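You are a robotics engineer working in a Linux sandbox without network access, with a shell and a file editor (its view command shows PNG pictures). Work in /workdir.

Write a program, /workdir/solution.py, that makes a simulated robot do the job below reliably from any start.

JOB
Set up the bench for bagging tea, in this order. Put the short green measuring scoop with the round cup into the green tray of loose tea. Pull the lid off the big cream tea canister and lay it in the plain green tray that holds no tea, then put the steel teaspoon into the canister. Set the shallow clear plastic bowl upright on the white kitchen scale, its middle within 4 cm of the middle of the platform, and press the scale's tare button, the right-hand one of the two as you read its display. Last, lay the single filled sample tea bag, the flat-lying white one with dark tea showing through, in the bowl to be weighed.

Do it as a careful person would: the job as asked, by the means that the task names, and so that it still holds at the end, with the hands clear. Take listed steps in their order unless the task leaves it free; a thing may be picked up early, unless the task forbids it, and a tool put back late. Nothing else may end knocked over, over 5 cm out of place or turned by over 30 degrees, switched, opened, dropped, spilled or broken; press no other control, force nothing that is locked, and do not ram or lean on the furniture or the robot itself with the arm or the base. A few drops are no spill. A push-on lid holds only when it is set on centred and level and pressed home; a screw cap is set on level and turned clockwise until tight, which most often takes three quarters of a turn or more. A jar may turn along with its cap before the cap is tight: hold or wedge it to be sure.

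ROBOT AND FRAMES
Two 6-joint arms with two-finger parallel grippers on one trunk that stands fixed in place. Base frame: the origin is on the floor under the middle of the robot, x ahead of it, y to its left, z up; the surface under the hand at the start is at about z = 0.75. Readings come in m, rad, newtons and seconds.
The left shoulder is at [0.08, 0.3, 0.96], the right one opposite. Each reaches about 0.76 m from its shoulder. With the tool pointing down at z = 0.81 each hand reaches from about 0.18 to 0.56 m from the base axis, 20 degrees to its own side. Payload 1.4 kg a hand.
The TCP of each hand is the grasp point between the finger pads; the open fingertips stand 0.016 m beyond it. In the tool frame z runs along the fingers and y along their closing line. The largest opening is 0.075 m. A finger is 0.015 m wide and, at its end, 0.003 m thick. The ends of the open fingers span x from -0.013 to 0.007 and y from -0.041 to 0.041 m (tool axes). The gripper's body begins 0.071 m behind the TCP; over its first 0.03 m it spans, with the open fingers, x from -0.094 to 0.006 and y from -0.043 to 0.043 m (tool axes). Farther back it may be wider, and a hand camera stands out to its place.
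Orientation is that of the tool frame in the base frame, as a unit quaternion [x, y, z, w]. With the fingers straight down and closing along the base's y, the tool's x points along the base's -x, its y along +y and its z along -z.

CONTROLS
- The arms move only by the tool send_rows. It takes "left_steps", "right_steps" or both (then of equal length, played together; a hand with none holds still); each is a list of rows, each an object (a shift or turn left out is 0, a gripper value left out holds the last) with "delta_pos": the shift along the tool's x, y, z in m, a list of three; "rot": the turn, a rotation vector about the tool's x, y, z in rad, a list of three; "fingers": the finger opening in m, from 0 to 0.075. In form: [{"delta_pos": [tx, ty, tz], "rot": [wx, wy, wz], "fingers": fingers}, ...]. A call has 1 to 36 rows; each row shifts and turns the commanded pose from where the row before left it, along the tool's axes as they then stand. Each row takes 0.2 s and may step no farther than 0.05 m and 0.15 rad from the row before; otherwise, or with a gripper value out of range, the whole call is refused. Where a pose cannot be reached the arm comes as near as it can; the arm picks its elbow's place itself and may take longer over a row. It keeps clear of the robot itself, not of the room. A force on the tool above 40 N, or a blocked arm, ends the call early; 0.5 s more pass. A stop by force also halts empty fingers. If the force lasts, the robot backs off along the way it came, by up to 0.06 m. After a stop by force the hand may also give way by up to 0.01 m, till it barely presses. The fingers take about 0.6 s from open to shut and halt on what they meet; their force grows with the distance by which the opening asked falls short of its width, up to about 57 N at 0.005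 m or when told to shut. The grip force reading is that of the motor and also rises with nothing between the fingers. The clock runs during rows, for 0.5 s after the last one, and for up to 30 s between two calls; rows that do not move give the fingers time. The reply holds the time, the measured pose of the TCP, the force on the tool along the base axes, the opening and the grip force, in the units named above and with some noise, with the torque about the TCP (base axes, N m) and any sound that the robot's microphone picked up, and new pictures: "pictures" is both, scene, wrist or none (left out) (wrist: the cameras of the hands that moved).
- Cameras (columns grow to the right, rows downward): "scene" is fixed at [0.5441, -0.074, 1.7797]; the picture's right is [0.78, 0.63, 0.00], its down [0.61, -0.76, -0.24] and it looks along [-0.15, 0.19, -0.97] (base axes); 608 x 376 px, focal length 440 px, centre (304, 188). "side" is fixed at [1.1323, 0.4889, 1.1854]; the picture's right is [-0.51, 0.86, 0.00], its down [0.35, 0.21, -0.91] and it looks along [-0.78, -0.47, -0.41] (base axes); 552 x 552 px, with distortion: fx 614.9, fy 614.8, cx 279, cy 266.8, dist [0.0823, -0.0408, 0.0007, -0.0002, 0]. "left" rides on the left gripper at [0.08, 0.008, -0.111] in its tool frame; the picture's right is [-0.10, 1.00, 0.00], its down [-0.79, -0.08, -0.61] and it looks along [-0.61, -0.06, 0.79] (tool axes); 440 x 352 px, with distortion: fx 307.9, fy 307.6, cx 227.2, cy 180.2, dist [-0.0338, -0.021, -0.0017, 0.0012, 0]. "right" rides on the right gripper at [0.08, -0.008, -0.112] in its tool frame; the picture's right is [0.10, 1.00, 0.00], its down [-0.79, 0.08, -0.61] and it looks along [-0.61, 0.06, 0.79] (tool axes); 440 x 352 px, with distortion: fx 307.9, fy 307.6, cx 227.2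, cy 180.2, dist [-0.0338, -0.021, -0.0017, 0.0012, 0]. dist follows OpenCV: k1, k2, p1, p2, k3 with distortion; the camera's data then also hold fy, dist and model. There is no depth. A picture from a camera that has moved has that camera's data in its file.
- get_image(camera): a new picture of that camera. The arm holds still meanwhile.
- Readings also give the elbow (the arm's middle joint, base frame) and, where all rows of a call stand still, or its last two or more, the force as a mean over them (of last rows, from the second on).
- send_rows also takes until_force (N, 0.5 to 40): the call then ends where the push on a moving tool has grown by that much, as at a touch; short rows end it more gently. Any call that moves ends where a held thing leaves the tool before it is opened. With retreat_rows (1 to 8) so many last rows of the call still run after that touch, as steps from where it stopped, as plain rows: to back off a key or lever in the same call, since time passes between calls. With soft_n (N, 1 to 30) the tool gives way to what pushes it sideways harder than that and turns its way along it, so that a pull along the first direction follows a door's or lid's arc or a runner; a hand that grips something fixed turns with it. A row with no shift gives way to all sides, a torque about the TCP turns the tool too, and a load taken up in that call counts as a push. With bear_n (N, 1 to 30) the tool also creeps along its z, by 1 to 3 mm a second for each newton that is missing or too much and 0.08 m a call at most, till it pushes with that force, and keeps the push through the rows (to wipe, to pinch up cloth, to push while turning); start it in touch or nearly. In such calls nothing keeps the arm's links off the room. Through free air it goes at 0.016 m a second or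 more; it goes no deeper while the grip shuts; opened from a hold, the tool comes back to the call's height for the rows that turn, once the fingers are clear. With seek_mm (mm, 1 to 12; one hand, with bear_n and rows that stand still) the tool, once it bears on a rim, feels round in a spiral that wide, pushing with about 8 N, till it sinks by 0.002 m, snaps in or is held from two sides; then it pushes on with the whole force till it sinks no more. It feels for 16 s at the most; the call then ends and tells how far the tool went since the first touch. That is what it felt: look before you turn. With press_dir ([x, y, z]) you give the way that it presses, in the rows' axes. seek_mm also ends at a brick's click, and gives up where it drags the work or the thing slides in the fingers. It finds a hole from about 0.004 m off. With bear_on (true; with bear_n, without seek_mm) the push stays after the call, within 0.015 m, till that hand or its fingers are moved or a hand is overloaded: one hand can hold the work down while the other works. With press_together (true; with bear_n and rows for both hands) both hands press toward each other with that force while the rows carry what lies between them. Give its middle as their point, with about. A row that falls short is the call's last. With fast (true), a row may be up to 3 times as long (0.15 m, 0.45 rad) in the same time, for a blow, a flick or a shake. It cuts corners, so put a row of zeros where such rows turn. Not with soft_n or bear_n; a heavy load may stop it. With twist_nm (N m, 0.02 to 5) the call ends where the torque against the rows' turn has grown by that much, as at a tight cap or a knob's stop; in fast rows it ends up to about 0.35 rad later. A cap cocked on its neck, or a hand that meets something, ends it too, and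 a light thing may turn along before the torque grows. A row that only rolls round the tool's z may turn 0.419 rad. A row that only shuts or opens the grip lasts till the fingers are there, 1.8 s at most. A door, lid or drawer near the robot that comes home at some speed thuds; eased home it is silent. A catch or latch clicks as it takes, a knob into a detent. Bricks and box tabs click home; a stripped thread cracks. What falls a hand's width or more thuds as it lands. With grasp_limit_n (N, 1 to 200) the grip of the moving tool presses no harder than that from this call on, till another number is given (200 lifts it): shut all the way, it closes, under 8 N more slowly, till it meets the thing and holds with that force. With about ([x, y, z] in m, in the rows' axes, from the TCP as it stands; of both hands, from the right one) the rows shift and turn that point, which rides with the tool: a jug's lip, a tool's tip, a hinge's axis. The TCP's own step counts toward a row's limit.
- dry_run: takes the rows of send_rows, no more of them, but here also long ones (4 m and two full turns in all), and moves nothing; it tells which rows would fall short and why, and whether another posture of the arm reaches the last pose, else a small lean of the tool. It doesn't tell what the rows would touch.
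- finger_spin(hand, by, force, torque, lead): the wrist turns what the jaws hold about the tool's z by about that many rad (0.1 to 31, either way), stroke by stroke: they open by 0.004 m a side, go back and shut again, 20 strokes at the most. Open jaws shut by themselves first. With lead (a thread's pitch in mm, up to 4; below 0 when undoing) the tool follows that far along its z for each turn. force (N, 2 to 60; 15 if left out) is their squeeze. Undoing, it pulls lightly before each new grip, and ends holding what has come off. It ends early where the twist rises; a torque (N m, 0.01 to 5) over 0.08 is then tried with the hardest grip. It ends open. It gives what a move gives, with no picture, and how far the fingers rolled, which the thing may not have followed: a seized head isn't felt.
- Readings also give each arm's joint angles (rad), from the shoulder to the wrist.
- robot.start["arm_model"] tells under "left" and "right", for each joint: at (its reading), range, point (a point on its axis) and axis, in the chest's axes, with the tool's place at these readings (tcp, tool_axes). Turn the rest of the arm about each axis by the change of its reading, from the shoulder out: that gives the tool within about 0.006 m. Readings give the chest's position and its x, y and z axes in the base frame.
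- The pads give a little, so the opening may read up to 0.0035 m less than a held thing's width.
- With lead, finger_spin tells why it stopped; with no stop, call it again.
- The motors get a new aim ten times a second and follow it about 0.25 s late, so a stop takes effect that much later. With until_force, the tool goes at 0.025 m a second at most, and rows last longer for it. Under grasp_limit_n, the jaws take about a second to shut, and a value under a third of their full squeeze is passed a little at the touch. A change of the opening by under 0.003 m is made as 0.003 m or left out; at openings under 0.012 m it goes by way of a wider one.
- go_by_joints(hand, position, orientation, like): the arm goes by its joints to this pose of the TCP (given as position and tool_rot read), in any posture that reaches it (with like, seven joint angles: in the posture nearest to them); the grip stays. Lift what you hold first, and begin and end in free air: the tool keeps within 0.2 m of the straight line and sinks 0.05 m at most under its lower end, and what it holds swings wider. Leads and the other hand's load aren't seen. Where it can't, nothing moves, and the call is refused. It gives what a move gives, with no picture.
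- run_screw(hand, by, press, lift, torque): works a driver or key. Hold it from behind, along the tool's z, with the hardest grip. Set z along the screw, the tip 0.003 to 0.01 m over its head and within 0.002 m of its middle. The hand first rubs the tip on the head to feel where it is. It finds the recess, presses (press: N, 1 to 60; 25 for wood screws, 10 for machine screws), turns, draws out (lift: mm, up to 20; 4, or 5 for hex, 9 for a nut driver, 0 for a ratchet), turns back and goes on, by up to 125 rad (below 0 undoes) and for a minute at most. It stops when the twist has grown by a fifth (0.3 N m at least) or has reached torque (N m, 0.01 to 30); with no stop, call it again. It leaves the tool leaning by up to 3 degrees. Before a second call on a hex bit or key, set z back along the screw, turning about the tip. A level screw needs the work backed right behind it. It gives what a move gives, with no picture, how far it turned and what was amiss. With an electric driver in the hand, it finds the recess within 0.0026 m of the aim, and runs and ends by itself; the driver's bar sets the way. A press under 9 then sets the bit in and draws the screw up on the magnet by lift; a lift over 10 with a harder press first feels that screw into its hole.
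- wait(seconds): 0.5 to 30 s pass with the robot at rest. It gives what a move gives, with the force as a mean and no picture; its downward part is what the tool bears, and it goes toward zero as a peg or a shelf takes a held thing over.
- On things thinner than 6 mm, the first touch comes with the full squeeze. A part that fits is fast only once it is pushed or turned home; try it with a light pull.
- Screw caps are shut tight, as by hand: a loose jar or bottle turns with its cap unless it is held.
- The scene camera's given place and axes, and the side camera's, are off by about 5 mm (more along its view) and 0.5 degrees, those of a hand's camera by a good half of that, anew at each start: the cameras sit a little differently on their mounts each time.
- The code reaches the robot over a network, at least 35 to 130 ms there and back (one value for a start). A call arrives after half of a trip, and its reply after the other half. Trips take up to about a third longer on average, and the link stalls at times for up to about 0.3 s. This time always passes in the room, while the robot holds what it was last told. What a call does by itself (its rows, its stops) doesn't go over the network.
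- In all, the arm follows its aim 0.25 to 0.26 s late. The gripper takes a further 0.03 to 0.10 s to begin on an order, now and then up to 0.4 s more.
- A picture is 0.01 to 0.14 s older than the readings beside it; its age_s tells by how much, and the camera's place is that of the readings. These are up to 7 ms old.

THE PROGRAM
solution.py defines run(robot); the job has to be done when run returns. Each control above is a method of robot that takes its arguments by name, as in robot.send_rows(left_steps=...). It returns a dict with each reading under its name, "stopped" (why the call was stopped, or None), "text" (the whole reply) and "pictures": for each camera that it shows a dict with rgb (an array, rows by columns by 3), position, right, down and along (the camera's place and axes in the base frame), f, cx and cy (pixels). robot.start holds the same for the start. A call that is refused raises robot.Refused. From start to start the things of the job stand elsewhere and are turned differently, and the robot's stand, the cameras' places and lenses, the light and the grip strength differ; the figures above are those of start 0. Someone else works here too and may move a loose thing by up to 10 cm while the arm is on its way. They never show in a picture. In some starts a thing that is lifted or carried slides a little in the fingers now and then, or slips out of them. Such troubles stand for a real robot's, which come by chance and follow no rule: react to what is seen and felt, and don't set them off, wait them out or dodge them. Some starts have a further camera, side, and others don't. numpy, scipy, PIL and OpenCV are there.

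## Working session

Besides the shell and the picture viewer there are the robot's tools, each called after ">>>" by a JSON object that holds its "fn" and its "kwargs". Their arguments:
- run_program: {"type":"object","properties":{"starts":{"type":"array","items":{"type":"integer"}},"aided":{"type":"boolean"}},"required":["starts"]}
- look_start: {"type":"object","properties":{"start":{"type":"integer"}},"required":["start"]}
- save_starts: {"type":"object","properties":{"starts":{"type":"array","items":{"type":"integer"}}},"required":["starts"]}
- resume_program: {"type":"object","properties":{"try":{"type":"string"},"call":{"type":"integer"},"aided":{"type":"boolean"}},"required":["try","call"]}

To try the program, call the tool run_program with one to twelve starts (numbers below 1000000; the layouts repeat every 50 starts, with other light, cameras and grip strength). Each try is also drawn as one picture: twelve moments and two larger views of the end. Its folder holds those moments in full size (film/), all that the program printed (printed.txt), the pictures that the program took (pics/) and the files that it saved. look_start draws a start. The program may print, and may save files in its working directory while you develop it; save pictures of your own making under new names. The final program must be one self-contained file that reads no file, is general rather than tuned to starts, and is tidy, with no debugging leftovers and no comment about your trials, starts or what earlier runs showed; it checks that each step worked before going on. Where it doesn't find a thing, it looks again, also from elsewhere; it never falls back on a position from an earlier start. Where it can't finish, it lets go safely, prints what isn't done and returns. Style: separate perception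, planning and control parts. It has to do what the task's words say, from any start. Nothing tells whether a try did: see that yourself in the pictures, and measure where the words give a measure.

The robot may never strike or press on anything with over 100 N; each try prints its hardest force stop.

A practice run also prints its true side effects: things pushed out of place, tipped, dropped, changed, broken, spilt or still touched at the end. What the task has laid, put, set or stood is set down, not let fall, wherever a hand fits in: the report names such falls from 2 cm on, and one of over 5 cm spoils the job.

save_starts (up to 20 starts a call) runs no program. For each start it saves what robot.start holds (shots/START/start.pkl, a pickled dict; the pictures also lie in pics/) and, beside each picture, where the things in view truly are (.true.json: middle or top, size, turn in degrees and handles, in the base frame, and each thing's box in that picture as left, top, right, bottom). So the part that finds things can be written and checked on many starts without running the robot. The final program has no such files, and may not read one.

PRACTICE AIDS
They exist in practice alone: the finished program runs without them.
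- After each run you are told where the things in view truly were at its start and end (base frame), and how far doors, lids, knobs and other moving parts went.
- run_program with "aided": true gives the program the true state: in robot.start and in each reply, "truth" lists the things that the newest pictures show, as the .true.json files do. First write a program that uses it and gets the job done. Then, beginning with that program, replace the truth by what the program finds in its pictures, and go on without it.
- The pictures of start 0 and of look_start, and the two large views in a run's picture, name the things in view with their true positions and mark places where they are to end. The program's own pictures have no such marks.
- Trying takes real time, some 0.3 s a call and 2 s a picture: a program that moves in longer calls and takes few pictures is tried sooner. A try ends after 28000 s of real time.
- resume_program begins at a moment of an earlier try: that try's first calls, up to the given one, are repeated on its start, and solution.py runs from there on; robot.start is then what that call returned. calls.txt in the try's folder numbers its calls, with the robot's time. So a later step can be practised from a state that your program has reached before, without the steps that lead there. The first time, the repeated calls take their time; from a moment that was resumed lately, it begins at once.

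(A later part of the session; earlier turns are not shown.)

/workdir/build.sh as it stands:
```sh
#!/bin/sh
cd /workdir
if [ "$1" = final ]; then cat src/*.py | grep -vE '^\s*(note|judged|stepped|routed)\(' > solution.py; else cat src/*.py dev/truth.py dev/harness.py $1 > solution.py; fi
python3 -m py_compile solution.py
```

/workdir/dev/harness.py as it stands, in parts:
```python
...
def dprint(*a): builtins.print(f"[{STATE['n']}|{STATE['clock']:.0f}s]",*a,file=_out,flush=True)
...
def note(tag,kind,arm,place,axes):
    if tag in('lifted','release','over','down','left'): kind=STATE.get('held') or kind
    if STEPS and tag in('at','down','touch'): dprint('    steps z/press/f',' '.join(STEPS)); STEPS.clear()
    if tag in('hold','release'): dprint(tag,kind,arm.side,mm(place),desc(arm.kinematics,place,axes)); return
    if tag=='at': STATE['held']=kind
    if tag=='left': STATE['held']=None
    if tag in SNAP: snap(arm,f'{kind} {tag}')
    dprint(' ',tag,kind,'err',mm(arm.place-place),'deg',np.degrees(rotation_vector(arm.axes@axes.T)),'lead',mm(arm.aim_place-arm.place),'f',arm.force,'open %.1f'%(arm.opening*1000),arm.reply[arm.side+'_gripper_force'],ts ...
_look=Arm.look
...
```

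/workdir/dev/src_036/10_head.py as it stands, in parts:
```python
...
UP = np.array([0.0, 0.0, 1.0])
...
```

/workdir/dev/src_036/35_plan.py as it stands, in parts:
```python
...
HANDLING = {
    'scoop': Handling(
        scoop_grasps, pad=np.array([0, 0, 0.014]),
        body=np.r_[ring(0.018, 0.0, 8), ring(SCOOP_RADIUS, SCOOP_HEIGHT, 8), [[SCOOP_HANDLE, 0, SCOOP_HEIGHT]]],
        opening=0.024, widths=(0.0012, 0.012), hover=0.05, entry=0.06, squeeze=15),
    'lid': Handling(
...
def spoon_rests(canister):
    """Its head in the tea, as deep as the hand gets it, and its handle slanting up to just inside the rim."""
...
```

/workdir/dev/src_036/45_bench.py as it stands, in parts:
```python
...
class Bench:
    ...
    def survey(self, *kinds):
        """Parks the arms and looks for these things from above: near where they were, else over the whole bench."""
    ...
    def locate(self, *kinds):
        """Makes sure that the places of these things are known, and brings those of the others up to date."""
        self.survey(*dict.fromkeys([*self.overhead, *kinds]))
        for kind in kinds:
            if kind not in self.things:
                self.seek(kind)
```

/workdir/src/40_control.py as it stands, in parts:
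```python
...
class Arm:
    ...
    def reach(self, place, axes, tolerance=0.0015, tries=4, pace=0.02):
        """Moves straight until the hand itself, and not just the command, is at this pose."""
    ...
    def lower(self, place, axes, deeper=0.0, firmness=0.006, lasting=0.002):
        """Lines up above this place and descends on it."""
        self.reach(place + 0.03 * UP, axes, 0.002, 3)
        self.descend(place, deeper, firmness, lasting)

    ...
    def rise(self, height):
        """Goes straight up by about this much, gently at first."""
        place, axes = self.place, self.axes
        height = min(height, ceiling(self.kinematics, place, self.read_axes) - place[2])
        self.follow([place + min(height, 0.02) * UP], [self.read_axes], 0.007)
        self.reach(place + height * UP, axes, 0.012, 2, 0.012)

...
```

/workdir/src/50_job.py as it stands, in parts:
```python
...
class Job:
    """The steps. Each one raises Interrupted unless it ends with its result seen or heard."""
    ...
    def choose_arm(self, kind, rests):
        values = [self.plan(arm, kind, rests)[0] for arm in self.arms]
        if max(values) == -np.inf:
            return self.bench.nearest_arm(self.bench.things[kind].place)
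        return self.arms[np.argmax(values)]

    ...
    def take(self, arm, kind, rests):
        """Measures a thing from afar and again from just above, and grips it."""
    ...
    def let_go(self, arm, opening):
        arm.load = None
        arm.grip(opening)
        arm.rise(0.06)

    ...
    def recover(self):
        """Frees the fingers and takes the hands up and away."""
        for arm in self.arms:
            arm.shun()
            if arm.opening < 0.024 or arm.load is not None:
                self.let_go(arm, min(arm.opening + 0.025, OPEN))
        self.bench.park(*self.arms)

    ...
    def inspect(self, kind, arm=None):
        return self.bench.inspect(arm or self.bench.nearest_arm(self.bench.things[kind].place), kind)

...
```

>>> {"fn": "run_program", "kwargs": {"starts": [154,156,157,158,159,160,161,164,165,166,167,168]}}

```text
start 154: the program ran to its end; ended at 300 s after 264 calls; force stops 0; side effects: none; picture: runs/043_start154/film.png
truly, at the start (base frame, m): measuring scoop middle [0.635, 0.178, 0.767], turned -123.0 degrees; tea tray middle [0.652, 0.02, 0.78], turned -88.0 degrees; stock canister middle [0.398, 0.175, 0.8], turned 24.0 degrees; spare tray top [0.641, 0.186, 0.754], turned -87.0 degrees; teaspoon middle [0.4, -0.15, 0.757], turned 0.0 degrees; weighing bowl middle [0.42, 0.0, 0.769], turned -90.0 degrees; scale platform top [0.579, -0.164, 0.782], turned -90.0 degrees; tare button middle [0.489, -0.151, 0.772], slid to -0.0 (shut 0.0, open 0.002); sample tea bag middle [0.39, -0.3, 0.757], turned -90.0 degrees; lid middle [0.398, 0.175, 0.858], turned 24.0 degrees; filled tea bag middle [0.553, 0.323, 0.825], turned -89.0 degrees; empty tea bag middle [0.517, -0.308, 0.754]; empty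 tea bag middle [0.527, -0.306, 0.758]; empty tea bag middle [0.526, -0.302, 0.756]; empty tea bag middle [0.537, -0.316, 0.757]; filled tea bag middle [0.573, 0.324, 0.825], turned -90.0 degrees
truly, at the end (base frame, m): measuring scoop middle [0.589, 0.026, 0.779], turned -133.0 degrees; tea tray middle [0.648, 0.024, 0.78], turned -89.0 degrees; stock canister middle [0.398, 0.175, 0.8], turned 25.0 degrees; spare tray top [0.641, 0.186, 0.754], turned -87.0 degrees; teaspoon middle [0.387, 0.169, 0.808], turned 25.0 degrees; weighing bowl middle [0.592, -0.146, 0.801], turned -170.0 degrees; scale platform top [0.579, -0.164, 0.782], turned -90.0 degrees; tare button middle [0.489, -0.151, 0.772], slid to -0.0 (shut 0.0, open 0.002); sample tea bag middle [0.596, -0.146, 0.794]; empty tea bag middle [0.517, -0.308, 0.754]; empty tea bag middle [0.527, -0.306, 0.758]; empty tea bag middle [0.526, -0.302, 0.756]; empty tea bag middle [0.537, -0.316, 0.757]; power button middle [0.495, -0.131, 0.772], slid to -0.0 (shut 0.0, open 0.002); filled tea bag middle [0.567, 0.474, 0.826], turned -89.0 degrees; filled tea bag middle [0.56, 0.4, 0.825], turned -89.0 degrees
truly, parts that move: tare button slides from 0 (shut) to 2 (open) mm: -0 at the start, -0 to 1.5 on the way, -0 at the end; power button slides from 0 (shut) to 2 (open) mm: -0 at the start, -0 to -0 on the way, -0 at the end
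The bench is set up.

start 156: the program ran to its end; ended at 316 s after 273 calls; force stops 0; side effects: none; picture: runs/043_start156/film.png
truly, at the start (base frame, m): measuring scoop middle [0.635, 0.228, 0.767], turned -123.0 degrees; tea tray middle [0.652, 0.07, 0.78], turned -88.0 degrees; stock canister middle [0.4, 0.211, 0.8], turned 99.0 degrees; spare tray top [0.641, 0.236, 0.754], turned -87.0 degrees; teaspoon middle [0.367, -0.116, 0.757], turned 83.0 degrees; weighing bowl middle [0.42, 0.05, 0.769], turned -90.0 degrees; scale platform top [0.579, -0.114, 0.782], turned -90.0 degrees; tare button middle [0.489, -0.101, 0.772], slid to -0.0 (shut 0.0, open 0.002); sample tea bag middle [0.39, -0.25, 0.757], turned -90.0 degrees; lid middle [0.4, 0.211, 0.858], turned 99.0 degrees; empty tea bag middle [0.517, -0.258, 0.754]; empty tea bag middle [0.526, -0.263, 0.755]; empty tea bag middle [0.527, -0.256, 0.758]; empty tea bag middle [0.526, -0.252, 0.756]; filled tea bag middle [0.553, 0.373, 0.825], turned -89.0 degrees; empty tea bag middle [0.534, -0.262, 0.756]
truly, at the end (base frame, m): measuring scoop middle [0.582, 0.061, 0.785], turned -155.0 degrees; tea tray middle [0.652, 0.07, 0.78], turned -89.0 degrees; stock canister middle [0.399, 0.211, 0.8], turned 99.0 degrees; spare tray top [0.641, 0.236, 0.754], turned -87.0 degrees; teaspoon middle [0.42, 0.231, 0.815], turned -132.0 degrees; weighing bowl middle [0.589, -0.104, 0.801], turned -107.0 degrees; scale platform top [0.579, -0.114, 0.782], turned -90.0 degrees; tare button middle [0.489, -0.101, 0.772], slid to -0.0 (shut 0.0, open 0.002); sample tea bag middle [0.592, -0.104, 0.794]; empty tea bag middle [0.517, -0.258, 0.754]; empty tea bag middle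 [0.526, -0.263, 0.755]; empty tea bag middle [0.527, -0.256, 0.758]; empty tea bag middle [0.526, -0.252, 0.756]; empty tea bag middle [0.534, -0.262, 0.756]; empty tea bag middle [0.537, -0.266, 0.757]; filled tea bag middle [0.56, 0.45, 0.825], turned -89.0 degrees
truly, parts that move: tare button slides from 0 (shut) to 2 (open) mm: -0 at the start, -0 to 1.5 on the way, -0 at the end; power button slides from 0 (shut) to 2 (open) mm: -0 at the start, -0 to -0 on the way, -0 at the end
The bench is set up.

start 157: the program ran to its end; ended at 335 s after 263 calls; force stops 0; side effects: none; picture: runs/043_start157/film.png
truly, at the start (base frame, m): measuring scoop middle [0.635, 0.228, 0.767], turned -123.0 degrees; tea tray middle [0.652, 0.07, 0.78], turned -88.0 degrees; stock canister middle [0.402, 0.222, 0.8], turned -104.0 degrees; spare tray top [0.641, 0.236, 0.754], turned -87.0 degrees; teaspoon middle [0.4, -0.1, 0.757], turned 0.0 degrees; weighing bowl middle [0.42, 0.05, 0.769], turned -90.0 degrees; scale platform top [0.579, -0.114, 0.782], turned -90.0 degrees; tare button middle [0.489, -0.101, 0.772], slid to -0.0 (shut 0.0, open 0.002); sample tea bag middle [0.39, -0.25, 0.757], turned -90.0 degrees; lid middle [0.402, 0.222, 0.858], turned -104.0 degrees; empty tea bag middle [0.517, -0.258, 0.754]; filled tea bag middle [0.553, 0.373, 0.825], turned -89.0 degrees; empty tea bag middle [0.527, -0.256, 0.758]; empty tea bag middle [0.526, -0.252, 0.756]; empty tea bag middle [0.534, -0.262, 0.756]; empty tea bag middle [0.537, -0.266, 0.757]
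truly, at the end (base frame, m): measuring scoop middle [0.585, 0.066, 0.78], turned -152.0 degrees; tea tray middle [0.652, 0.07, 0.78], turned -88.0 degrees; stock canister middle [0.401, 0.222, 0.8], turned -104.0 degrees; spare tray top [0.641, 0.236, 0.754], turned -87.0 degrees; teaspoon middle [0.398, 0.195, 0.814], turned 76.0 degrees; weighing bowl middle [0.587, -0.105, 0.801], turned -114.0 degrees; scale platform top [0.579, -0.114, 0.782], turned -90.0 degrees; tare button middle [0.489, -0.101, 0.772], slid to -0.0 (shut 0.0, open 0.002); sample tea bag middle [0.594, -0.101, 0.795]; empty tea bag middle [0.517, -0.259, 0.75]; empty tea bag middle [0.527, -0.256, 0.758]; empty tea bag middle [0.526, -0.252, 0.756]; empty tea bag middle [0.534, -0.262, 0.756]; empty tea bag middle [0.537, -0.266, 0.757]; filled tea bag middle [0.56, 0.45, 0.825], turned -89.0 degrees; filled tea bag middle [0.567, 0.524, 0.826], turned -89.0 degrees
truly, parts that move: tare button slides from 0 (shut) to 2 (open) mm: -0 at the start, -0 to 1.5 on the way, -0 at the end; power button slides from 0 (shut) to 2 (open) mm: -0 at the start, -0 to -0 on the way, -0 at the end
The bench is set up.

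start 158: the program ran to its end; ended at 318 s after 271 calls; force stops 0; side effects: none; picture: runs/043_start158/film.png
truly, at the start (base frame, m): measuring scoop middle [0.635, 0.228, 0.767], turned -123.0 degrees; tea tray middle [0.652, 0.07, 0.78], turned -88.0 degrees; stock canister middle [0.42, 0.22, 0.8], turned -90.0 degrees; spare tray top [0.641, 0.236, 0.754], turned -87.0 degrees; teaspoon middle [0.39, -0.121, 0.757], turned -94.0 degrees; weighing bowl middle [0.42, 0.05, 0.769], turned -90.0 degrees; scale platform top [0.579, -0.114, 0.782], turned -90.0 degrees; tare button middle [0.489, -0.101, 0.772], slid to -0.0 (shut 0.0, open 0.002); sample tea bag middle [0.39, -0.25, 0.757], turned -90.0 degrees; lid middle [0.42, 0.22, 0.858], turned -90.0 degrees; empty tea bag middle [0.517, -0.258, 0.754]; empty tea bag middle [0.527, -0.256, 0.758]; empty tea bag middle [0.526, -0.252, 0.756]; empty tea bag middle [0.537, -0.266, 0.757]; filled tea bag middle [0.553, 0.373, 0.825], turned -89.0 degrees; filled tea bag middle [0.573, 0.374, 0.825], turned -90.0 degrees
truly, at the end (base frame, m): measuring scoop middle [0.583, 0.067, 0.784], turned -150.0 degrees; tea tray middle [0.652, 0.07, 0.78], turned -89.0 degrees; stock canister middle [0.419, 0.22, 0.8], turned -90.0 degrees; spare tray top [0.641, 0.238, 0.754], turned -87.0 degrees; teaspoon middle [0.446, 0.222, 0.813], turned -158.0 degrees; weighing bowl middle [0.586, -0.094, 0.801], turned -107.0 degrees; scale platform top [0.579, -0.114, 0.782], turned -90.0 degrees; tare button middle [0.489, -0.101, 0.772], slid to -0.0 (shut 0.0, open 0.002); sample tea bag middle [0.591, -0.094, 0.794]; empty tea bag middle [0.517, -0.258, 0.754]; empty tea bag middle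 [0.527, -0.256, 0.758]; empty tea bag middle [0.526, -0.252, 0.756]; empty tea bag middle [0.537, -0.266, 0.757]; filled tea bag middle [0.56, 0.45, 0.825], turned -89.0 degrees; filled tea bag middle [0.567, 0.524, 0.826], turned -89.0 degrees; pink basket middle [0.597, -0.262, 0.786], turned -91.0 degrees
truly, parts that move: tare button slides from 0 (shut) to 2 (open) mm: -0 at the start, -0 to 1.5 on the way, -0 at the end; power button slides from 0 (shut) to 2 (open) mm: -0 at the start, -0 to -0 on the way, -0 at the end
The bench is set up.

start 159: the program ran to its end; ended at 301 s after 259 calls; force stops 0; side effects: none; picture: runs/043_start159/film.png
truly, at the start (base frame, m): measuring scoop middle [0.635, 0.228, 0.767], turned -123.0 degrees; tea tray middle [0.652, 0.07, 0.78], turned -88.0 degrees; stock canister middle [0.42, 0.22, 0.8], turned -90.0 degrees; spare tray top [0.641, 0.236, 0.754], turned -87.0 degrees; teaspoon middle [0.391, -0.127, 0.757], turned -104.0 degrees; weighing bowl middle [0.42, 0.05, 0.769], turned -90.0 degrees; scale platform top [0.579, -0.114, 0.782], turned -90.0 degrees; tare button middle [0.489, -0.101, 0.772], slid to -0.0 (shut 0.0, open 0.002); sample tea bag middle [0.39, -0.25, 0.757], turned -90.0 degrees; lid middle [0.42, 0.22, 0.858], turned -90.0 degrees; empty tea bag middle [0.517, -0.258, 0.754]; empty tea bag middle [0.527, -0.256, 0.758]; empty tea bag middle [0.526, -0.252, 0.756]; filled tea bag middle [0.553, 0.373, 0.825], turned -89.0 degrees; empty tea bag middle [0.537, -0.266, 0.757]; filled tea bag middle [0.573, 0.374, 0.825], turned -90.0 degrees
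truly, at the end (base frame, m): measuring scoop middle [0.586, 0.064, 0.784], turned -151.0 degrees; tea tray middle [0.652, 0.07, 0.78], turned -89.0 degrees; stock canister middle [0.42, 0.22, 0.8], turned -90.0 degrees; spare tray top [0.641, 0.237, 0.754], turned -87.0 degrees; teaspoon middle [0.436, 0.234, 0.812], turned -147.0 degrees; weighing bowl middle [0.591, -0.093, 0.801], turned -162.0 degrees; scale platform top [0.579, -0.114, 0.782], turned -90.0 degrees; tare button middle [0.489, -0.101, 0.772], slid to -0.0 (shut 0.0, open 0.002); sample tea bag middle [0.595, -0.099, 0.794]; empty tea bag middle [0.517, -0.258, 0.752]; empty tea bag middle [0.527, -0.256, 0.758]; empty tea bag middle [0.526, -0.252, 0.756]; empty tea bag middle [0.537, -0.266, 0.757]; filled tea bag middle [0.56, 0.45, 0.825], turned -89.0 degrees; filled tea bag middle [0.567, 0.524, 0.826], turned -89.0 degrees; filled tea bag middle [0.553, 0.373, 0.825], turned -89.0 degrees
truly, parts that move: tare button slides from 0 (shut) to 2 (open) mm: -0 at the start, -0 to 1.5 on the way, -0 at the end; power button slides from 0 (shut) to 2 (open) mm: -0 at the start, -0 to -0 on the way, -0 at the end
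The bench is set up.

start 160: the program ran to its end; ended at 369 s after 314 calls; force stops 0; side effects: none; picture: runs/043_start160/film.png
truly, at the start (base frame, m): measuring scoop middle [0.635, 0.228, 0.767], turned -123.0 degrees; tea tray middle [0.652, 0.07, 0.78], turned -88.0 degrees; stock canister middle [0.413, 0.224, 0.8], turned 95.0 degrees; spare tray top [0.641, 0.236, 0.754], turned -87.0 degrees; teaspoon middle [0.4, -0.1, 0.757], turned 0.0 degrees; weighing bowl middle [0.42, 0.05, 0.769], turned -90.0 degrees; scale platform top [0.579, -0.114, 0.782], turned -90.0 degrees; tare button middle [0.489, -0.101, 0.772], slid to -0.0 (shut 0.0, open 0.002); sample tea bag middle [0.39, -0.25, 0.757], turned -90.0 degrees; lid middle [0.413, 0.224, 0.858], turned 95.0 degrees; empty tea bag middle [0.517, -0.258, 0.754]; empty tea bag middle [0.527, -0.256, 0.758]; empty tea bag middle [0.526, -0.252, 0.756]; filled tea bag middle [0.553, 0.373, 0.825], turned -89.0 degrees; empty tea bag middle [0.537, -0.266, 0.757]; filled tea bag middle [0.573, 0.374, 0.825], turned -90.0 degrees
truly, at the end (base frame, m): measuring scoop middle [0.583, 0.066, 0.778], turned -162.0 degrees; tea tray middle [0.651, 0.07, 0.78], turned -89.0 degrees; stock canister middle [0.405, 0.226, 0.8], turned 94.0 degrees; spare tray top [0.641, 0.237, 0.754], turned -87.0 degrees; teaspoon middle [0.393, 0.211, 0.812], turned 60.0 degrees; weighing bowl middle [0.598, -0.095, 0.801], turned -170.0 degrees; scale platform top [0.579, -0.114, 0.782], turned -90.0 degrees; tare button middle [0.489, -0.101, 0.772], slid to -0.0 (shut 0.0, open 0.002); sample tea bag middle [0.604, -0.1, 0.794]; empty tea bag middle [0.517, -0.258, 0.752];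 empty tea bag middle [0.527, -0.256, 0.758]; empty tea bag middle [0.526, -0.252, 0.756]; empty tea bag middle [0.537, -0.266, 0.757]; filled tea bag middle [0.56, 0.45, 0.825], turned -89.0 degrees; filled tea bag middle [0.567, 0.524, 0.826], turned -89.0 degrees; filled tea bag middle [0.553, 0.373, 0.825], turned -89.0 degrees
truly, parts that move: tare button slides from 0 (shut) to 2 (open) mm: -0 at the start, -0 to 1.5 on the way, -0 at the end; power button slides from 0 (shut) to 2 (open) mm: -0 at the start, -0 to -0 on the way, -0 at the end
Trouble: the left arm was stopped: stopped in row 3 (left hand): the held thing left the tool; the commanded pose is now the measured one.
The bench is set up.

start 161: the program ran to its end; ended at 313 s after 261 calls; force stops 0; side effects: none; picture: runs/043_start161/film.png
truly, at the start (base frame, m): measuring scoop middle [0.585, 0.228, 0.767], turned -123.0 degrees; tea tray middle [0.602, 0.07, 0.78], turned -88.0 degrees; stock canister middle [0.353, 0.217, 0.8], turned 172.0 degrees; spare tray top [0.591, 0.236, 0.754], turned -87.0 degrees; teaspoon middle [0.329, -0.114, 0.757], turned 62.0 degrees; weighing bowl middle [0.37, 0.05, 0.769], turned -90.0 degrees; scale platform top [0.529, -0.114, 0.782], turned -90.0 degrees; tare button middle [0.439, -0.101, 0.772], slid to -0.0 (shut 0.0, open 0.002); sample tea bag middle [0.34, -0.25, 0.757], turned -90.0 degrees; lid middle [0.353, 0.217, 0.858], turned 172.0 degrees; empty tea bag middle [0.467, -0.258, 0.754]; filled tea bag middle [0.503, 0.373, 0.825], turned -89.0 degrees; empty tea bag middle [0.477, -0.256, 0.758]; empty tea bag middle [0.476, -0.252, 0.756]; empty tea bag middle [0.487, -0.266, 0.757]; empty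 tea bag middle [0.484, -0.262, 0.756]
truly, at the end (base frame, m): measuring scoop middle [0.547, 0.061, 0.78], turned -152.0 degrees; tea tray middle [0.602, 0.07, 0.78], turned -89.0 degrees; stock canister middle [0.353, 0.217, 0.8], turned 171.0 degrees; spare tray top [0.591, 0.236, 0.754], turned -87.0 degrees; teaspoon middle [0.365, 0.225, 0.809], turned -118.0 degrees; weighing bowl middle [0.536, -0.108, 0.801], turned 169.0 degrees; scale platform top [0.529, -0.114, 0.782], turned -90.0 degrees; tare button middle [0.439, -0.101, 0.772], slid to -0.0 (shut 0.0, open 0.002); sample tea bag middle [0.539, -0.108, 0.794]; empty tea bag middle [0.467, -0.258, 0.754]; empty tea bag middle [0.477, -0.256, 0.758]; empty tea bag middle [0.476, -0.252, 0.756]; empty tea bag middle [0.484, -0.262, 0.756]; empty tea bag middle [0.487, -0.266, 0.757]; filled tea bag middle [0.51, 0.45, 0.825], turned -89.0 degrees; filled tea bag middle [0.517, 0.524, 0.826], turned -89.0 degrees
truly, parts that move: tare button slides from 0 (shut) to 2 (open) mm: -0 at the start, -0 to 1.5 on the way, -0 at the end; power button slides from 0 (shut) to 2 (open) mm: -0 at the start, -0 to -0 on the way, -0 at the end
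The bench is set up.

start 164: the program ran to its end; ended at 320 s after 253 calls; force stops 0; side effects: none; picture: runs/043_start164/film.png
truly, at the start (base frame, m): measuring scoop middle [0.635, 0.228, 0.767], turned -123.0 degrees; tea tray middle [0.652, 0.07, 0.78], turned -88.0 degrees; stock canister middle [0.414, 0.207, 0.8], turned 96.0 degrees; spare tray top [0.641, 0.236, 0.754], turned -87.0 degrees; teaspoon middle [0.372, -0.124, 0.757], turned 81.0 degrees; weighing bowl middle [0.42, 0.05, 0.769], turned -90.0 degrees; scale platform top [0.579, -0.114, 0.782], turned -90.0 degrees; tare button middle [0.489, -0.101, 0.772], slid to -0.0 (shut 0.0, open 0.002); sample tea bag middle [0.39, -0.25, 0.757], turned -90.0 degrees; lid middle [0.414, 0.207, 0.858], turned 96.0 degrees; empty tea bag middle [0.517, -0.258, 0.754]; empty tea bag middle [0.527, -0.256, 0.758]; empty tea bag middle [0.526, -0.252, 0.756]; filled tea bag middle [0.553, 0.373, 0.825], turned -89.0 degrees; empty tea bag middle [0.537, -0.266, 0.757]; filled tea bag middle [0.573, 0.374, 0.825], turned -90.0 degrees
truly, at the end (base frame, m): measuring scoop middle [0.587, 0.067, 0.778], turned -145.0 degrees; tea tray middle [0.652, 0.07, 0.78], turned -88.0 degrees; stock canister middle [0.414, 0.207, 0.8], turned 96.0 degrees; spare tray top [0.641, 0.236, 0.754], turned -87.0 degrees; teaspoon middle [0.424, 0.182, 0.816], turned 108.0 degrees; weighing bowl middle [0.59, -0.101, 0.801], turned -157.0 degrees; scale platform top [0.579, -0.114, 0.782], turned -90.0 degrees; tare button middle [0.489, -0.101, 0.772], slid to -0.0 (shut 0.0, open 0.002); sample tea bag middle [0.593, -0.098, 0.794]; empty tea bag middle [0.517, -0.258, 0.752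]; empty tea bag middle [0.527, -0.256, 0.758]; empty tea bag middle [0.526, -0.252, 0.756]; empty tea bag middle [0.537, -0.266, 0.757]; filled tea bag middle [0.56, 0.45, 0.825], turned -89.0 degrees; filled tea bag middle [0.567, 0.524, 0.826], turned -89.0 degrees; filled tea bag middle [0.553, 0.373, 0.825], turned -89.0 degrees
truly, parts that move: tare button slides from 0 (shut) to 2 (open) mm: -0 at the start, -0 to 1.5 on the way, -0 at the end; power button slides from 0 (shut) to 2 (open) mm: -0 at the start, -0 to -0 on the way, -0 at the end
The bench is set up.

start 165: the program ran to its end; ended at 304 s after 256 calls; force stops 0; side effects: none; picture: runs/043_start165/film.png
truly, at the start (base frame, m): measuring scoop middle [0.635, 0.178, 0.767], turned -123.0 degrees; tea tray middle [0.652, 0.02, 0.78], turned -88.0 degrees; stock canister middle [0.398, 0.175, 0.8], turned 97.0 degrees; spare tray top [0.641, 0.186, 0.754], turned -87.0 degrees; teaspoon middle [0.374, -0.162, 0.757], turned -113.0 degrees; weighing bowl middle [0.42, 0.0, 0.769], turned -90.0 degrees; scale platform top [0.579, -0.164, 0.782], turned -90.0 degrees; tare button middle [0.489, -0.151, 0.772], slid to -0.0 (shut 0.0, open 0.002); sample tea bag middle [0.39, -0.3, 0.757], turned -90.0 degrees; lid middle [0.398, 0.175, 0.858], turned 97.0 degrees; empty tea bag middle [0.517, -0.308, 0.754]; filled tea bag middle [0.553, 0.323, 0.825], turned -89.0 degrees; empty tea bag middle [0.527, -0.306, 0.758]; empty tea bag middle [0.526, -0.302, 0.756]; empty tea bag middle [0.537, -0.316, 0.757]; filled tea bag middle [0.573, 0.324, 0.825], turned -90.0 degrees
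truly, at the end (base frame, m): measuring scoop middle [0.571, 0.014, 0.783], turned -144.0 degrees; tea tray middle [0.648, 0.021, 0.78], turned -89.0 degrees; stock canister middle [0.397, 0.175, 0.8], turned 97.0 degrees; spare tray top [0.641, 0.186, 0.754], turned -87.0 degrees; teaspoon middle [0.42, 0.18, 0.814], turned 177.0 degrees; weighing bowl middle [0.595, -0.154, 0.801], turned -170.0 degrees; scale platform top [0.579, -0.164, 0.782], turned -90.0 degrees; tare button middle [0.489, -0.151, 0.772], slid to -0.0 (shut 0.0, open 0.002); sample tea bag middle [0.599, -0.152, 0.794]; empty tea bag middle [0.527, -0.306, 0.758]; empty tea bag middle [0.526, -0.302, 0.756]; empty tea bag middle [0.537, -0.316, 0.757]; power button middle [0.495, -0.131, 0.772], slid to -0.0 (shut 0.0, open 0.002); filled tea bag middle [0.567, 0.474, 0.826], turned -89.0 degrees; pink basket middle [0.597, -0.312, 0.786], turned -91.0 degrees; filled tea bag middle [0.56, 0.4, 0.825], turned -89.0 degrees
truly, parts that move: tare button slides from 0 (shut) to 2 (open) mm: -0 at the start, -0 to 1.5 on the way, -0 at the end; power button slides from 0 (shut) to 2 (open) mm: -0 at the start, -0 to -0 on the way, -0 at the end
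The bench is set up.

start 166: the program ran to its end; ended at 306 s after 259 calls; force stops 0; side effects: none; picture: runs/043_start166/film.png
truly, at the start (base frame, m): measuring scoop middle [0.585, 0.228, 0.767], turned -123.0 degrees; tea tray middle [0.602, 0.07, 0.78], turned -88.0 degrees; stock canister middle [0.37, 0.22, 0.8], turned -90.0 degrees; spare tray top [0.591, 0.236, 0.754], turned -87.0 degrees; teaspoon middle [0.326, -0.129, 0.757], turned 82.0 degrees; weighing bowl middle [0.37, 0.05, 0.769], turned -90.0 degrees; scale platform top [0.529, -0.114, 0.782], turned -90.0 degrees; tare button middle [0.439, -0.101, 0.772], slid to -0.0 (shut 0.0, open 0.002); sample tea bag middle [0.34, -0.25, 0.757], turned -90.0 degrees; lid middle [0.37, 0.22, 0.858], turned -90.0 degrees; empty tea bag middle [0.467, -0.258, 0.754]; filled tea bag middle [0.503, 0.373, 0.825], turned -89.0 degrees; empty tea bag middle [0.477, -0.256, 0.758]; empty tea bag middle [0.476, -0.263, 0.755]; empty tea bag middle [0.476, -0.252, 0.756]; empty tea bag middle [0.487, -0.266, 0.757]
truly, at the end (base frame, m): measuring scoop middle [0.55, 0.061, 0.779], turned -143.0 degrees; tea tray middle [0.602, 0.07, 0.78], turned -89.0 degrees; stock canister middle [0.37, 0.22, 0.8], turned -90.0 degrees; spare tray top [0.591, 0.236, 0.754], turned -87.0 degrees; teaspoon middle [0.401, 0.237, 0.817], turned -116.0 degrees; weighing bowl middle [0.545, -0.106, 0.801], turned -170.0 degrees; scale platform top [0.529, -0.114, 0.782], turned -90.0 degrees; tare button middle [0.439, -0.101, 0.772], slid to -0.0 (shut 0.0, open 0.002); sample tea bag middle [0.549, -0.109, 0.794]; empty tea bag middle [0.467, -0.258, 0.754]; empty tea bag middle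 [0.477, -0.256, 0.758]; empty tea bag middle [0.476, -0.252, 0.756]; empty tea bag middle [0.484, -0.262, 0.756]; empty tea bag middle [0.487, -0.266, 0.757]; filled tea bag middle [0.51, 0.45, 0.825], turned -89.0 degrees; filled tea bag middle [0.517, 0.524, 0.826], turned -89.0 degrees
truly, parts that move: tare button slides from 0 (shut) to 2 (open) mm: -0 at the start, -0 to 1.5 on the way, -0 at the end; power button slides from 0 (shut) to 2 (open) mm: -0 at the start, -0 to -0 on the way, -0 at the end
The bench is set up.

start 167: the program ran to its end; ended at 294 s after 256 calls; force stops 0; side effects: none; picture: runs/043_start167/film.png
truly, at the start (base frame, m): measuring scoop middle [0.635, 0.278, 0.767], turned -123.0 degrees; tea tray middle [0.652, 0.12, 0.78], turned -88.0 degrees; stock canister middle [0.394, 0.267, 0.8], turned 80.0 degrees; spare tray top [0.641, 0.286, 0.754], turned -87.0 degrees; teaspoon middle [0.398, -0.073, 0.757], turned 102.0 degrees; weighing bowl middle [0.42, 0.1, 0.769], turned -90.0 degrees; scale platform top [0.579, -0.064, 0.782], turned -90.0 degrees; tare button middle [0.489, -0.051, 0.772], slid to -0.0 (shut 0.0, open 0.002); sample tea bag middle [0.39, -0.2, 0.757], turned -90.0 degrees; lid middle [0.394, 0.267, 0.858], turned 80.0 degrees; empty tea bag middle [0.517, -0.208, 0.754]; empty tea bag middle [0.527, -0.206, 0.758]; empty tea bag middle [0.526, -0.202, 0.756]; empty tea bag middle [0.537, -0.216, 0.757]; pink basket middle [0.597, -0.212, 0.786], turned -91.0 degrees; empty tea bag middle [0.616, -0.215, 0.797]
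truly, at the end (base frame, m): measuring scoop middle [0.586, 0.116, 0.784], turned -150.0 degrees; tea tray middle [0.652, 0.12, 0.78], turned -89.0 degrees; stock canister middle [0.393, 0.267, 0.8], turned 81.0 degrees; spare tray top [0.641, 0.286, 0.754], turned -87.0 degrees; teaspoon middle [0.402, 0.275, 0.81], turned -132.0 degrees; weighing bowl middle [0.592, -0.052, 0.801], turned -124.0 degrees; scale platform top [0.579, -0.064, 0.782], turned -90.0 degrees; tare button middle [0.489, -0.051, 0.772], slid to -0.0 (shut 0.0, open 0.002); sample tea bag middle [0.596, -0.051, 0.794]; empty tea bag middle [0.527, -0.206, 0.758]; empty tea bag middle [0.526, -0.202, 0.756]; empty tea bag middle [0.537, -0.216, 0.757]; filled tea bag middle [0.56, 0.5, 0.825], turned -89.0 degrees; filled tea bag middle [0.553, 0.423, 0.825], turned -89.0 degrees; filled tea bag middle [0.567, 0.574, 0.826], turned -89.0 degrees; filled tea bag middle [0.577, 0.499, 0.826], turned -91.0 degrees
truly, parts that move: tare button slides from 0 (shut) to 2 (open) mm: -0 at the start, -0 to 1.5 on the way, -0 at the end; power button slides from 0 (shut) to 2 (open) mm: -0 at the start, -0 to -0 on the way, -0 at the end
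The bench is set up.

start 168: the program ran to its end; ended at 308 s after 260 calls; force stops 0; side effects: none; picture: runs/043_start168/film.png
truly, at the start (base frame, m): measuring scoop middle [0.585, 0.178, 0.767], turned -123.0 degrees; tea tray middle [0.602, 0.02, 0.78], turned -88.0 degrees; stock canister middle [0.37, 0.17, 0.8], turned -90.0 degrees; spare tray top [0.591, 0.186, 0.754], turned -87.0 degrees; teaspoon middle [0.328, -0.174, 0.757], turned -118.0 degrees; weighing bowl middle [0.37, 0.0, 0.769], turned -90.0 degrees; scale platform top [0.529, -0.164, 0.782], turned -90.0 degrees; tare button middle [0.439, -0.151, 0.772], slid to -0.0 (shut 0.0, open 0.002); sample tea bag middle [0.34, -0.3, 0.757], turned -90.0 degrees; lid middle [0.37, 0.17, 0.858], turned -90.0 degrees; filled tea bag middle [0.503, 0.323, 0.825], turned -89.0 degrees; empty tea bag middle [0.467, -0.308, 0.754]; empty tea bag middle [0.477, -0.306, 0.758]; empty tea bag middle [0.476, -0.302, 0.756]; filled tea bag middle [0.523, 0.324, 0.825], turned -90.0 degrees; empty tea bag middle [0.484, -0.312, 0.756]
truly, at the end (base frame, m): measuring scoop middle [0.551, 0.013, 0.781], turned -133.0 degrees; tea tray middle [0.602, 0.02, 0.78], turned -89.0 degrees; stock canister middle [0.369, 0.171, 0.8], turned -90.0 degrees; spare tray top [0.591, 0.186, 0.754], turned -87.0 degrees; teaspoon middle [0.391, 0.171, 0.812], turned -179.0 degrees; weighing bowl middle [0.546, -0.16, 0.801], turned -167.0 degrees; scale platform top [0.529, -0.164, 0.782], turned -90.0 degrees; tare button middle [0.439, -0.151, 0.772], slid to -0.0 (shut 0.0, open 0.002); sample tea bag middle [0.55, -0.155, 0.794]; empty tea bag middle [0.467, -0.308, 0.752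]; empty tea bag middle [0.477, -0.306, 0.758]; empty tea bag middle [0.476, -0.302, 0.756]; empty tea bag middle [0.487, -0.316, 0.757]; filled tea bag middle [0.517, 0.474, 0.826], turned -89.0 degrees; power button middle [0.445, -0.131, 0.772], slid to -0.0 (shut 0.0, open 0.002); pink basket middle [0.547, -0.312, 0.786], turned -91.0 degrees
truly, parts that move: tare button slides from 0 (shut) to 2 (open) mm: -0 at the start, -0 to 1.5 on the way, -0 at the end; power button slides from 0 (shut) to 2 (open) mm: -0 at the start, -0 to -0 on the way, -0 at the end
The bench is set up.
```

```bash
cd /workdir && cat dev/x_spoon.py; grep -nE "spoon|Trouble|STOPPED" runs/043_start160/out.txt | grep -v "like#\| S " | cut -c1-170 | head -12; grep -B1 "at spoon" runs/043_start160/out.txt | cut -c1-150
```

```text
# ---- experiment: how the spoon sits in the grip ----
def do(self):
    b=self.bench; b.survey('tea tray','plain tray','canister','spoon','bowl','scale','basket','bag')
    can=b.things['canister']; _obs=b.obstacles; b.obstacles=lambda *a:[replace(t,kind='open canister') if t.kind=='canister' else t for t in _obs(*a)]; rests=lambda: spoon_rests(can); h=HANDLING['spoon']
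    def st(arm):
        r=arm.robot.get_image(camera=arm.side); t=TRUTH['teaspoon']; return '%.1f/%d/%d'%(1000*arm.opening,t.get('tilt',0),1000*t['centre'][2]-750)
    arm=self.arms[0]; b.inspect(arm,'scale'); b.inspect(arm,'bowl')
    for n,(F,off,tilt) in enumerate(TRIALS):
        try:
            b.locate('spoon'); h.squeeze=abs(F); h.grasps=lambda t,hd: across_grasps(t,[-0.036],np.arange(-40,41,5),[-tilt,tilt]); h.pad=np.array([0.001,off,0.016])
            self.take(arm,'spoon',rests); place,axes=arm.place,arm.axes; out=[tilt,st(arm)]
            if F<0: arm.grip(0.0,200); out.append('clamp '+st(arm))
            try:
                arm.rise(0.03); out.append(st(arm))
                for k in range(1):
                    arm.follow([arm.aim_place+[0.01,0,0],arm.aim_place+[0,0.01,0],arm.aim_place]*4,[arm.aim_axes]*12,0.011); out.append(st(arm))
                arm.lower(place,axes,0.003)
            except Interrupted as e: out.append('STOP '+st(arm))
            self.let_go(arm,h.opening); out.append('after '+st(arm))
            dprint('TRIAL',arm.side,F,off,*out)
        except Interrupted as e:
            dprint('TRIAL',arm.side,F,off,tilt,e); self.recover(); arm.kinematics.shunned.clear()
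        if TRUTH['teaspoon']['centre'][2]<0.7: break
TRIALS=[(F,o,t) for t in (8,16) for o in (0,0.003,-0.003) for F in (200,-30)]
Job.do=do
def verdict(spy): pass
45:[101|117s]    see#16 l spoon q1.04 [ 393 -108  750] yaw0 tw [ 0.1 -0.  -0.1]
46:[101|117s] hold spoon left [ 360 -108  765] pit17 lat25 roll55 rm0.84
47:[105|122s]    conf#17 l spoon q0.88 [ 395 -107  753] yaw1 tw [ 0.1 -0.  -0. ]
49:[116|131s]   at spoon err [0 1 3] deg [0.1 0.1 0.1] lead [14 -3  4] f [ 0.8 -1.7  4.2] open 25.7 0.2 
50:[117|132s]   shut spoon err [ 1 -2  2] deg [-0.5 -0.4  0.3] lead [13  0  5] f [-0.8  0.2  2.9] open 6.8 33.0 
51:[120|136s] STOPPED stopped in row 3 (left hand): the held thing left the tool; the commanded pose is now the measured one
52:[121|137s] PRINT Trouble: the left arm was stopped: stopped in row 3 (left hand): the held thing left the tool; the commanded pose is now the measured one.
54:[129|149s]    JUDGE spoon 0.000 1.0288475
56:[133|156s]    JUDGE spoon 0.000 1.014111
59:[140|172s]    see#23 l spoon q1.03 [ 384 -104  752] yaw2 tw [0.  0.2 0. ]
60:[140|172s] hold spoon left [ 349 -106  765] pit18 lat31 roll58 rm0.97
61:[144|179s]    conf#24 l spoon q0.80 [ 385 -105  752] yaw2 tw [-0.1 -0.   0. ]
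[116|131s]     steps z/press/f 13/0/4 9/0/1 5/0/0 2/1/2 2/4/5 1/8/7 1/12/7
[116|131s]   at spoon err [0 1 3] deg [0.1 0.1 0.1] lead [14 -3  4] f [ 0.8 -1.7  4.2] open 25.7 0.2 
--
[155|188s]     steps z/press/f 18/0/3 13/0/1 10/0/0 6/0/2 3/1/2 3/5/5 3/9/6 3/12/8
[155|188s]   at spoon err [1 1 4] deg [-0.6 -0.9  0.2] lead [ -2   1 -10] f [-2.   1.7  2. ] open 26.0 0.0 
```

```bash
cd /workdir && cat > dev/x_cycle.py <<'E'

# ---- experiment: the spoon is taken and put back again and again ----
def do(self):
    b=self.bench; b.survey('tea tray','plain tray','canister','spoon','bowl','scale','basket','bag')
    can=b.things['canister']; _obs=b.obstacles; b.obstacles=lambda *a:[replace(t,kind='open canister') if t.kind=='canister' else t for t in _obs(*a)]; rests=lambda: spoon_rests(can); h=HANDLING['spoon']
    def st(arm):
        r=arm.robot.get_image(camera=arm.side); t=TRUTH['teaspoon']; return '%.1f/%.0f/%d/%d'%(1000*arm.opening,arm.reply[arm.side+'_gripper_force'],t.get('tilt',0),1000*(t['centre'][2]-arm.place[2]))
    arm=self.choose_arm('spoon',rests); b.inspect(arm,'scale'); b.inspect(arm,'bowl')
    for n in range(14):
        try:
            b.locate('spoon')
            self.take(arm,'spoon',rests); place,axes=arm.place,arm.axes; out=[st(arm)]
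            try:
                arm.rise(0.03); out.append(st(arm))
                arm.reach(place+0.1*UP,axes,0.008,2,0.028); out.append(st(arm))
                arm.lower(place,axes,0.003)
            except Interrupted as e: out.append('STOP '+st(arm))
            self.let_go(arm,h.opening)
            dprint('TRIAL',arm.side,*out)
        except Interrupted as e:
            dprint('TRIAL',arm.side,e); self.recover(); arm.kinematics.shunned.clear()
        if TRUTH['teaspoon']['centre'][2]<0.7: break
Job.do=do
def verdict(spy): pass
E
./build.sh dev/x_cycle.py
```

```text
(no output)
```

>>> {"fn": "run_program", "kwargs": {"starts": [160,116,121,126], "aided": true}}

```text
start 160: the program ran to its end; ended at 639 s after 592 calls; force stops 0; side effects: none; picture: runs/044_start160/film.png
truly, at the start (base frame, m): measuring scoop middle [0.635, 0.228, 0.767], turned -123.0 degrees; tea tray middle [0.652, 0.07, 0.78], turned -88.0 degrees; stock canister middle [0.413, 0.224, 0.8], turned 95.0 degrees; spare tray top [0.641, 0.236, 0.754], turned -87.0 degrees; teaspoon middle [0.4, -0.1, 0.757], turned 0.0 degrees; weighing bowl middle [0.42, 0.05, 0.769], turned -90.0 degrees; scale platform top [0.579, -0.114, 0.782], turned -90.0 degrees; tare button middle [0.489, -0.101, 0.772], slid to -0.0 (shut 0.0, open 0.002); sample tea bag middle [0.39, -0.25, 0.757], turned -90.0 degrees; lid middle [0.413, 0.224, 0.858], turned 95.0 degrees; empty tea bag middle [0.517, -0.258, 0.754]; empty tea bag middle [0.527, -0.256, 0.758]; empty tea bag middle [0.526, -0.252, 0.756]; filled tea bag middle [0.553, 0.373, 0.825], turned -89.0 degrees; empty tea bag middle [0.537, -0.266, 0.757]; filled tea bag middle [0.573, 0.374, 0.825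], turned -90.0 degrees
truly, at the end (base frame, m): measuring scoop middle [0.635, 0.228, 0.767], turned -123.0 degrees; tea tray middle [0.652, 0.07, 0.78], turned -88.0 degrees; stock canister middle [0.413, 0.224, 0.8], turned 95.0 degrees; spare tray top [0.641, 0.236, 0.754], turned -87.0 degrees; teaspoon middle [0.408, -0.106, 0.757], turned -10.0 degrees; weighing bowl middle [0.42, 0.05, 0.769], turned -90.0 degrees; scale platform top [0.581, -0.114, 0.782], turned -91.0 degrees; tare button middle [0.492, -0.099, 0.772], slid to -0.0 (shut 0.0, open 0.002); sample tea bag middle [0.39, -0.25, 0.757], turned -90.0 degrees; power button middle [0.497, -0.079, 0.772], slid to -0.0 (shut 0.0, open 0.002); kitchen scale middle [0.558, -0.107, 0.766], turned -106.0 degrees; empty tea bag middle [0.517, -0.258, 0.754]; empty tea bag middle [0.526, -0.252, 0.756]; empty tea bag middle [0.527, -0.256, 0.758]; empty tea bag middle [0.537, -0.266, 0.757]; pink basket middle [0.597, -0.262, 0.786], turned -91.0 degrees
truly, parts that move: tare button slides from 0 (shut) to 2 (open) mm: -0 at the start, -0 to -0 on the way, -0 at the end; power button slides from 0 (shut) to 2 (open) mm: -0 at the start, -0 to -0 on the way, -0 at the end

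start 116: the program ran to its end; ended at 55 s after 38 calls; force stops 0; side effects: teaspoon on the floor; picture: runs/044_start116/film.png
truly, at the start (base frame, m): measuring scoop middle [0.585, 0.228, 0.767], turned -123.0 degrees; tea tray middle [0.602, 0.07, 0.78], turned -88.0 degrees; stock canister middle [0.37, 0.22, 0.8], turned -90.0 degrees; spare tray top [0.591, 0.236, 0.754], turned -87.0 degrees; teaspoon middle [0.326, -0.129, 0.757], turned 82.0 degrees; weighing bowl middle [0.37, 0.05, 0.769], turned -90.0 degrees; scale platform top [0.529, -0.114, 0.782], turned -90.0 degrees; tare button middle [0.439, -0.101, 0.772], slid to -0.0 (shut 0.0, open 0.002); sample tea bag middle [0.34, -0.25, 0.757], turned -90.0 degrees; lid middle [0.37, 0.22, 0.858], turned -90.0 degrees; empty tea bag middle [0.467, -0.258, 0.754]; filled tea bag middle [0.503, 0.373, 0.825], turned -89.0 degrees; empty tea bag middle [0.477, -0.256, 0.758]; empty tea bag middle [0.476, -0.263, 0.755]; empty tea bag middle [0.476, -0.252, 0.756]; empty tea bag middle [0.487, -0.266, 0.757]
truly, at the end (base frame, m): measuring scoop middle [0.585, 0.228, 0.767], turned -123.0 degrees; tea tray middle [0.602, 0.07, 0.78], turned -88.0 degrees; stock canister middle [0.37, 0.22, 0.8], turned -90.0 degrees; spare tray top [0.591, 0.236, 0.754], turned -87.0 degrees; teaspoon middle [-0.201, -0.349, 0.007], turned -161.0 degrees; weighing bowl middle [0.37, 0.05, 0.769], turned -90.0 degrees; scale platform top [0.529, -0.114, 0.782], turned -90.0 degrees; tare button middle [0.439, -0.101, 0.772], slid to -0.0 (shut 0.0, open 0.002); sample tea bag middle [0.339, -0.25, 0.757], turned -89.0 degrees; power button middle [0.445, -0.081, 0.772], slid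 to -0.0 (shut 0.0, open 0.002); empty tea bag middle [0.467, -0.258, 0.754]; empty tea bag middle [0.476, -0.252, 0.756]; empty tea bag middle [0.477, -0.256, 0.758]; empty tea bag middle [0.476, -0.263, 0.755]; empty tea bag middle [0.484, -0.262, 0.756]; kitchen scale middle [0.506, -0.108, 0.766], turned -105.0 degrees
truly, parts that move: tare button slides from 0 (shut) to 2 (open) mm: -0 at the start, -0 to -0 on the way, -0 at the end; power button slides from 0 (shut) to 2 (open) mm: -0 at the start, -0 to -0 on the way, -0 at the end

start 121: the program ran to its end; ended at 671 s after 583 calls; force stops 0; side effects: none; picture: runs/044_start121/film.png
truly, at the start (base frame, m): measuring scoop middle [0.685, 0.278, 0.767], turned -123.0 degrees; tea tray middle [0.702, 0.12, 0.78], turned -88.0 degrees; stock canister middle [0.451, 0.268, 0.8], turned 22.0 degrees; spare tray top [0.691, 0.286, 0.754], turned -87.0 degrees; teaspoon middle [0.45, -0.05, 0.757], turned 0.0 degrees; weighing bowl middle [0.47, 0.1, 0.769], turned -90.0 degrees; scale platform top [0.629, -0.064, 0.782], turned -90.0 degrees; tare button middle [0.539, -0.051, 0.772], slid to -0.0 (shut 0.0, open 0.002); sample tea bag middle [0.44, -0.2, 0.757], turned -90.0 degrees; lid middle [0.451, 0.268, 0.858], turned 22.0 degrees; empty tea bag middle [0.567, -0.208, 0.754]; empty tea bag middle [0.577, -0.206, 0.758]; empty tea bag middle [0.576, -0.202, 0.756]; empty tea bag middle [0.587, -0.216, 0.757]; filled tea bag middle [0.603, 0.423, 0.825], turned -89.0 degrees; filled tea bag middle [0.623, 0.424, 0.825], turned -90.0 degrees
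truly, at the end (base frame, m): measuring scoop middle [0.685, 0.278, 0.767], turned -123.0 degrees; tea tray middle [0.702, 0.12, 0.78], turned -88.0 degrees; stock canister middle [0.451, 0.268, 0.8], turned 22.0 degrees; spare tray top [0.691, 0.286, 0.754], turned -87.0 degrees; teaspoon middle [0.452, -0.07, 0.757], turned -31.0 degrees; weighing bowl middle [0.47, 0.1, 0.769], turned -90.0 degrees; scale platform top [0.629, -0.064, 0.782], turned -90.0 degrees; tare button middle [0.54, -0.051, 0.772], slid to -0.0 (shut 0.0, open 0.002); sample tea bag middle [0.44, -0.2, 0.757], turned -90.0 degrees; power button middle [0.545, -0.031, 0.772], slid to -0.0 (shut 0.0, open 0.002); kitchen scale middle [0.606, -0.058, 0.766], turned -105.0 degrees; empty tea bag middle [0.567, -0.208, 0.754]; empty tea bag middle [0.576, -0.202, 0.756]; empty tea bag middle [0.577, -0.206, 0.758]; empty tea bag middle [0.587, -0.216, 0.757]; pink basket middle [0.647, -0.212, 0.786], turned -91.0 degrees
truly, parts that move: tare button slides from 0 (shut) to 2 (open) mm: -0 at the start, -0 to -0 on the way, -0 at the end; power button slides from 0 (shut) to 2 (open) mm: -0 at the start, -0 to -0 on the way, -0 at the end

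start 126: the program ran to its end; ended at 567 s after 550 calls; force stops 0; side effects: none; picture: runs/044_start126/film.png
truly, at the start (base frame, m): measuring scoop middle [0.635, 0.178, 0.767], turned -123.0 degrees; tea tray middle [0.652, 0.02, 0.78], turned -88.0 degrees; stock canister middle [0.392, 0.168, 0.8], turned 95.0 degrees; spare tray top [0.641, 0.186, 0.754], turned -87.0 degrees; teaspoon middle [0.396, -0.171, 0.757], turned -97.0 degrees; weighing bowl middle [0.42, 0.0, 0.769], turned -90.0 degrees; scale platform top [0.579, -0.164, 0.782], turned -90.0 degrees; tare button middle [0.489, -0.151, 0.772], slid to -0.0 (shut 0.0, open 0.002); sample tea bag middle [0.39, -0.3, 0.757], turned -90.0 degrees; lid middle [0.392, 0.168, 0.858], turned 95.0 degrees; empty tea bag middle [0.517, -0.308, 0.754]; filled tea bag middle [0.553, 0.323, 0.825], turned -89.0 degrees; empty tea bag middle [0.527, -0.306, 0.758]; empty tea bag middle [0.526, -0.302, 0.756]; empty tea bag middle [0.526, -0.313, 0.755]; empty tea bag middle [0.534, -0.312, 0.756]
truly, at the end (base frame, m): measuring scoop middle [0.635, 0.178, 0.767], turned -123.0 degrees; tea tray middle [0.652, 0.02, 0.78], turned -88.0 degrees; stock canister middle [0.392, 0.168, 0.8], turned 95.0 degrees; spare tray top [0.641, 0.186, 0.754], turned -87.0 degrees; teaspoon middle [0.353, -0.151, 0.757], turned -96.0 degrees; weighing bowl middle [0.42, 0.0, 0.769], turned -90.0 degrees; scale platform top [0.579, -0.164, 0.782], turned -90.0 degrees; tare button middle [0.489, -0.151, 0.772], slid to -0.0 (shut 0.0, open 0.002); sample tea bag middle [0.39, -0.3, 0.757], turned -90.0 degrees; power button middle [0.495, -0.131, 0.772], slid to -0.0 (shut 0.0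, open 0.002); kitchen scale middle [0.556, -0.158, 0.766], turned -105.0 degrees; empty tea bag middle [0.517, -0.308, 0.754]; empty tea bag middle [0.526, -0.302, 0.756]; empty tea bag middle [0.527, -0.306, 0.758]; empty tea bag middle [0.526, -0.313, 0.755]; empty tea bag middle [0.534, -0.312, 0.756]
truly, parts that move: tare button slides from 0 (shut) to 2 (open) mm: -0 at the start, -0 to -0 on the way, -0 at the end; power button slides from 0 (shut) to 2 (open) mm: -0 at the start, -0 to -0 on the way, -0 at the end
```

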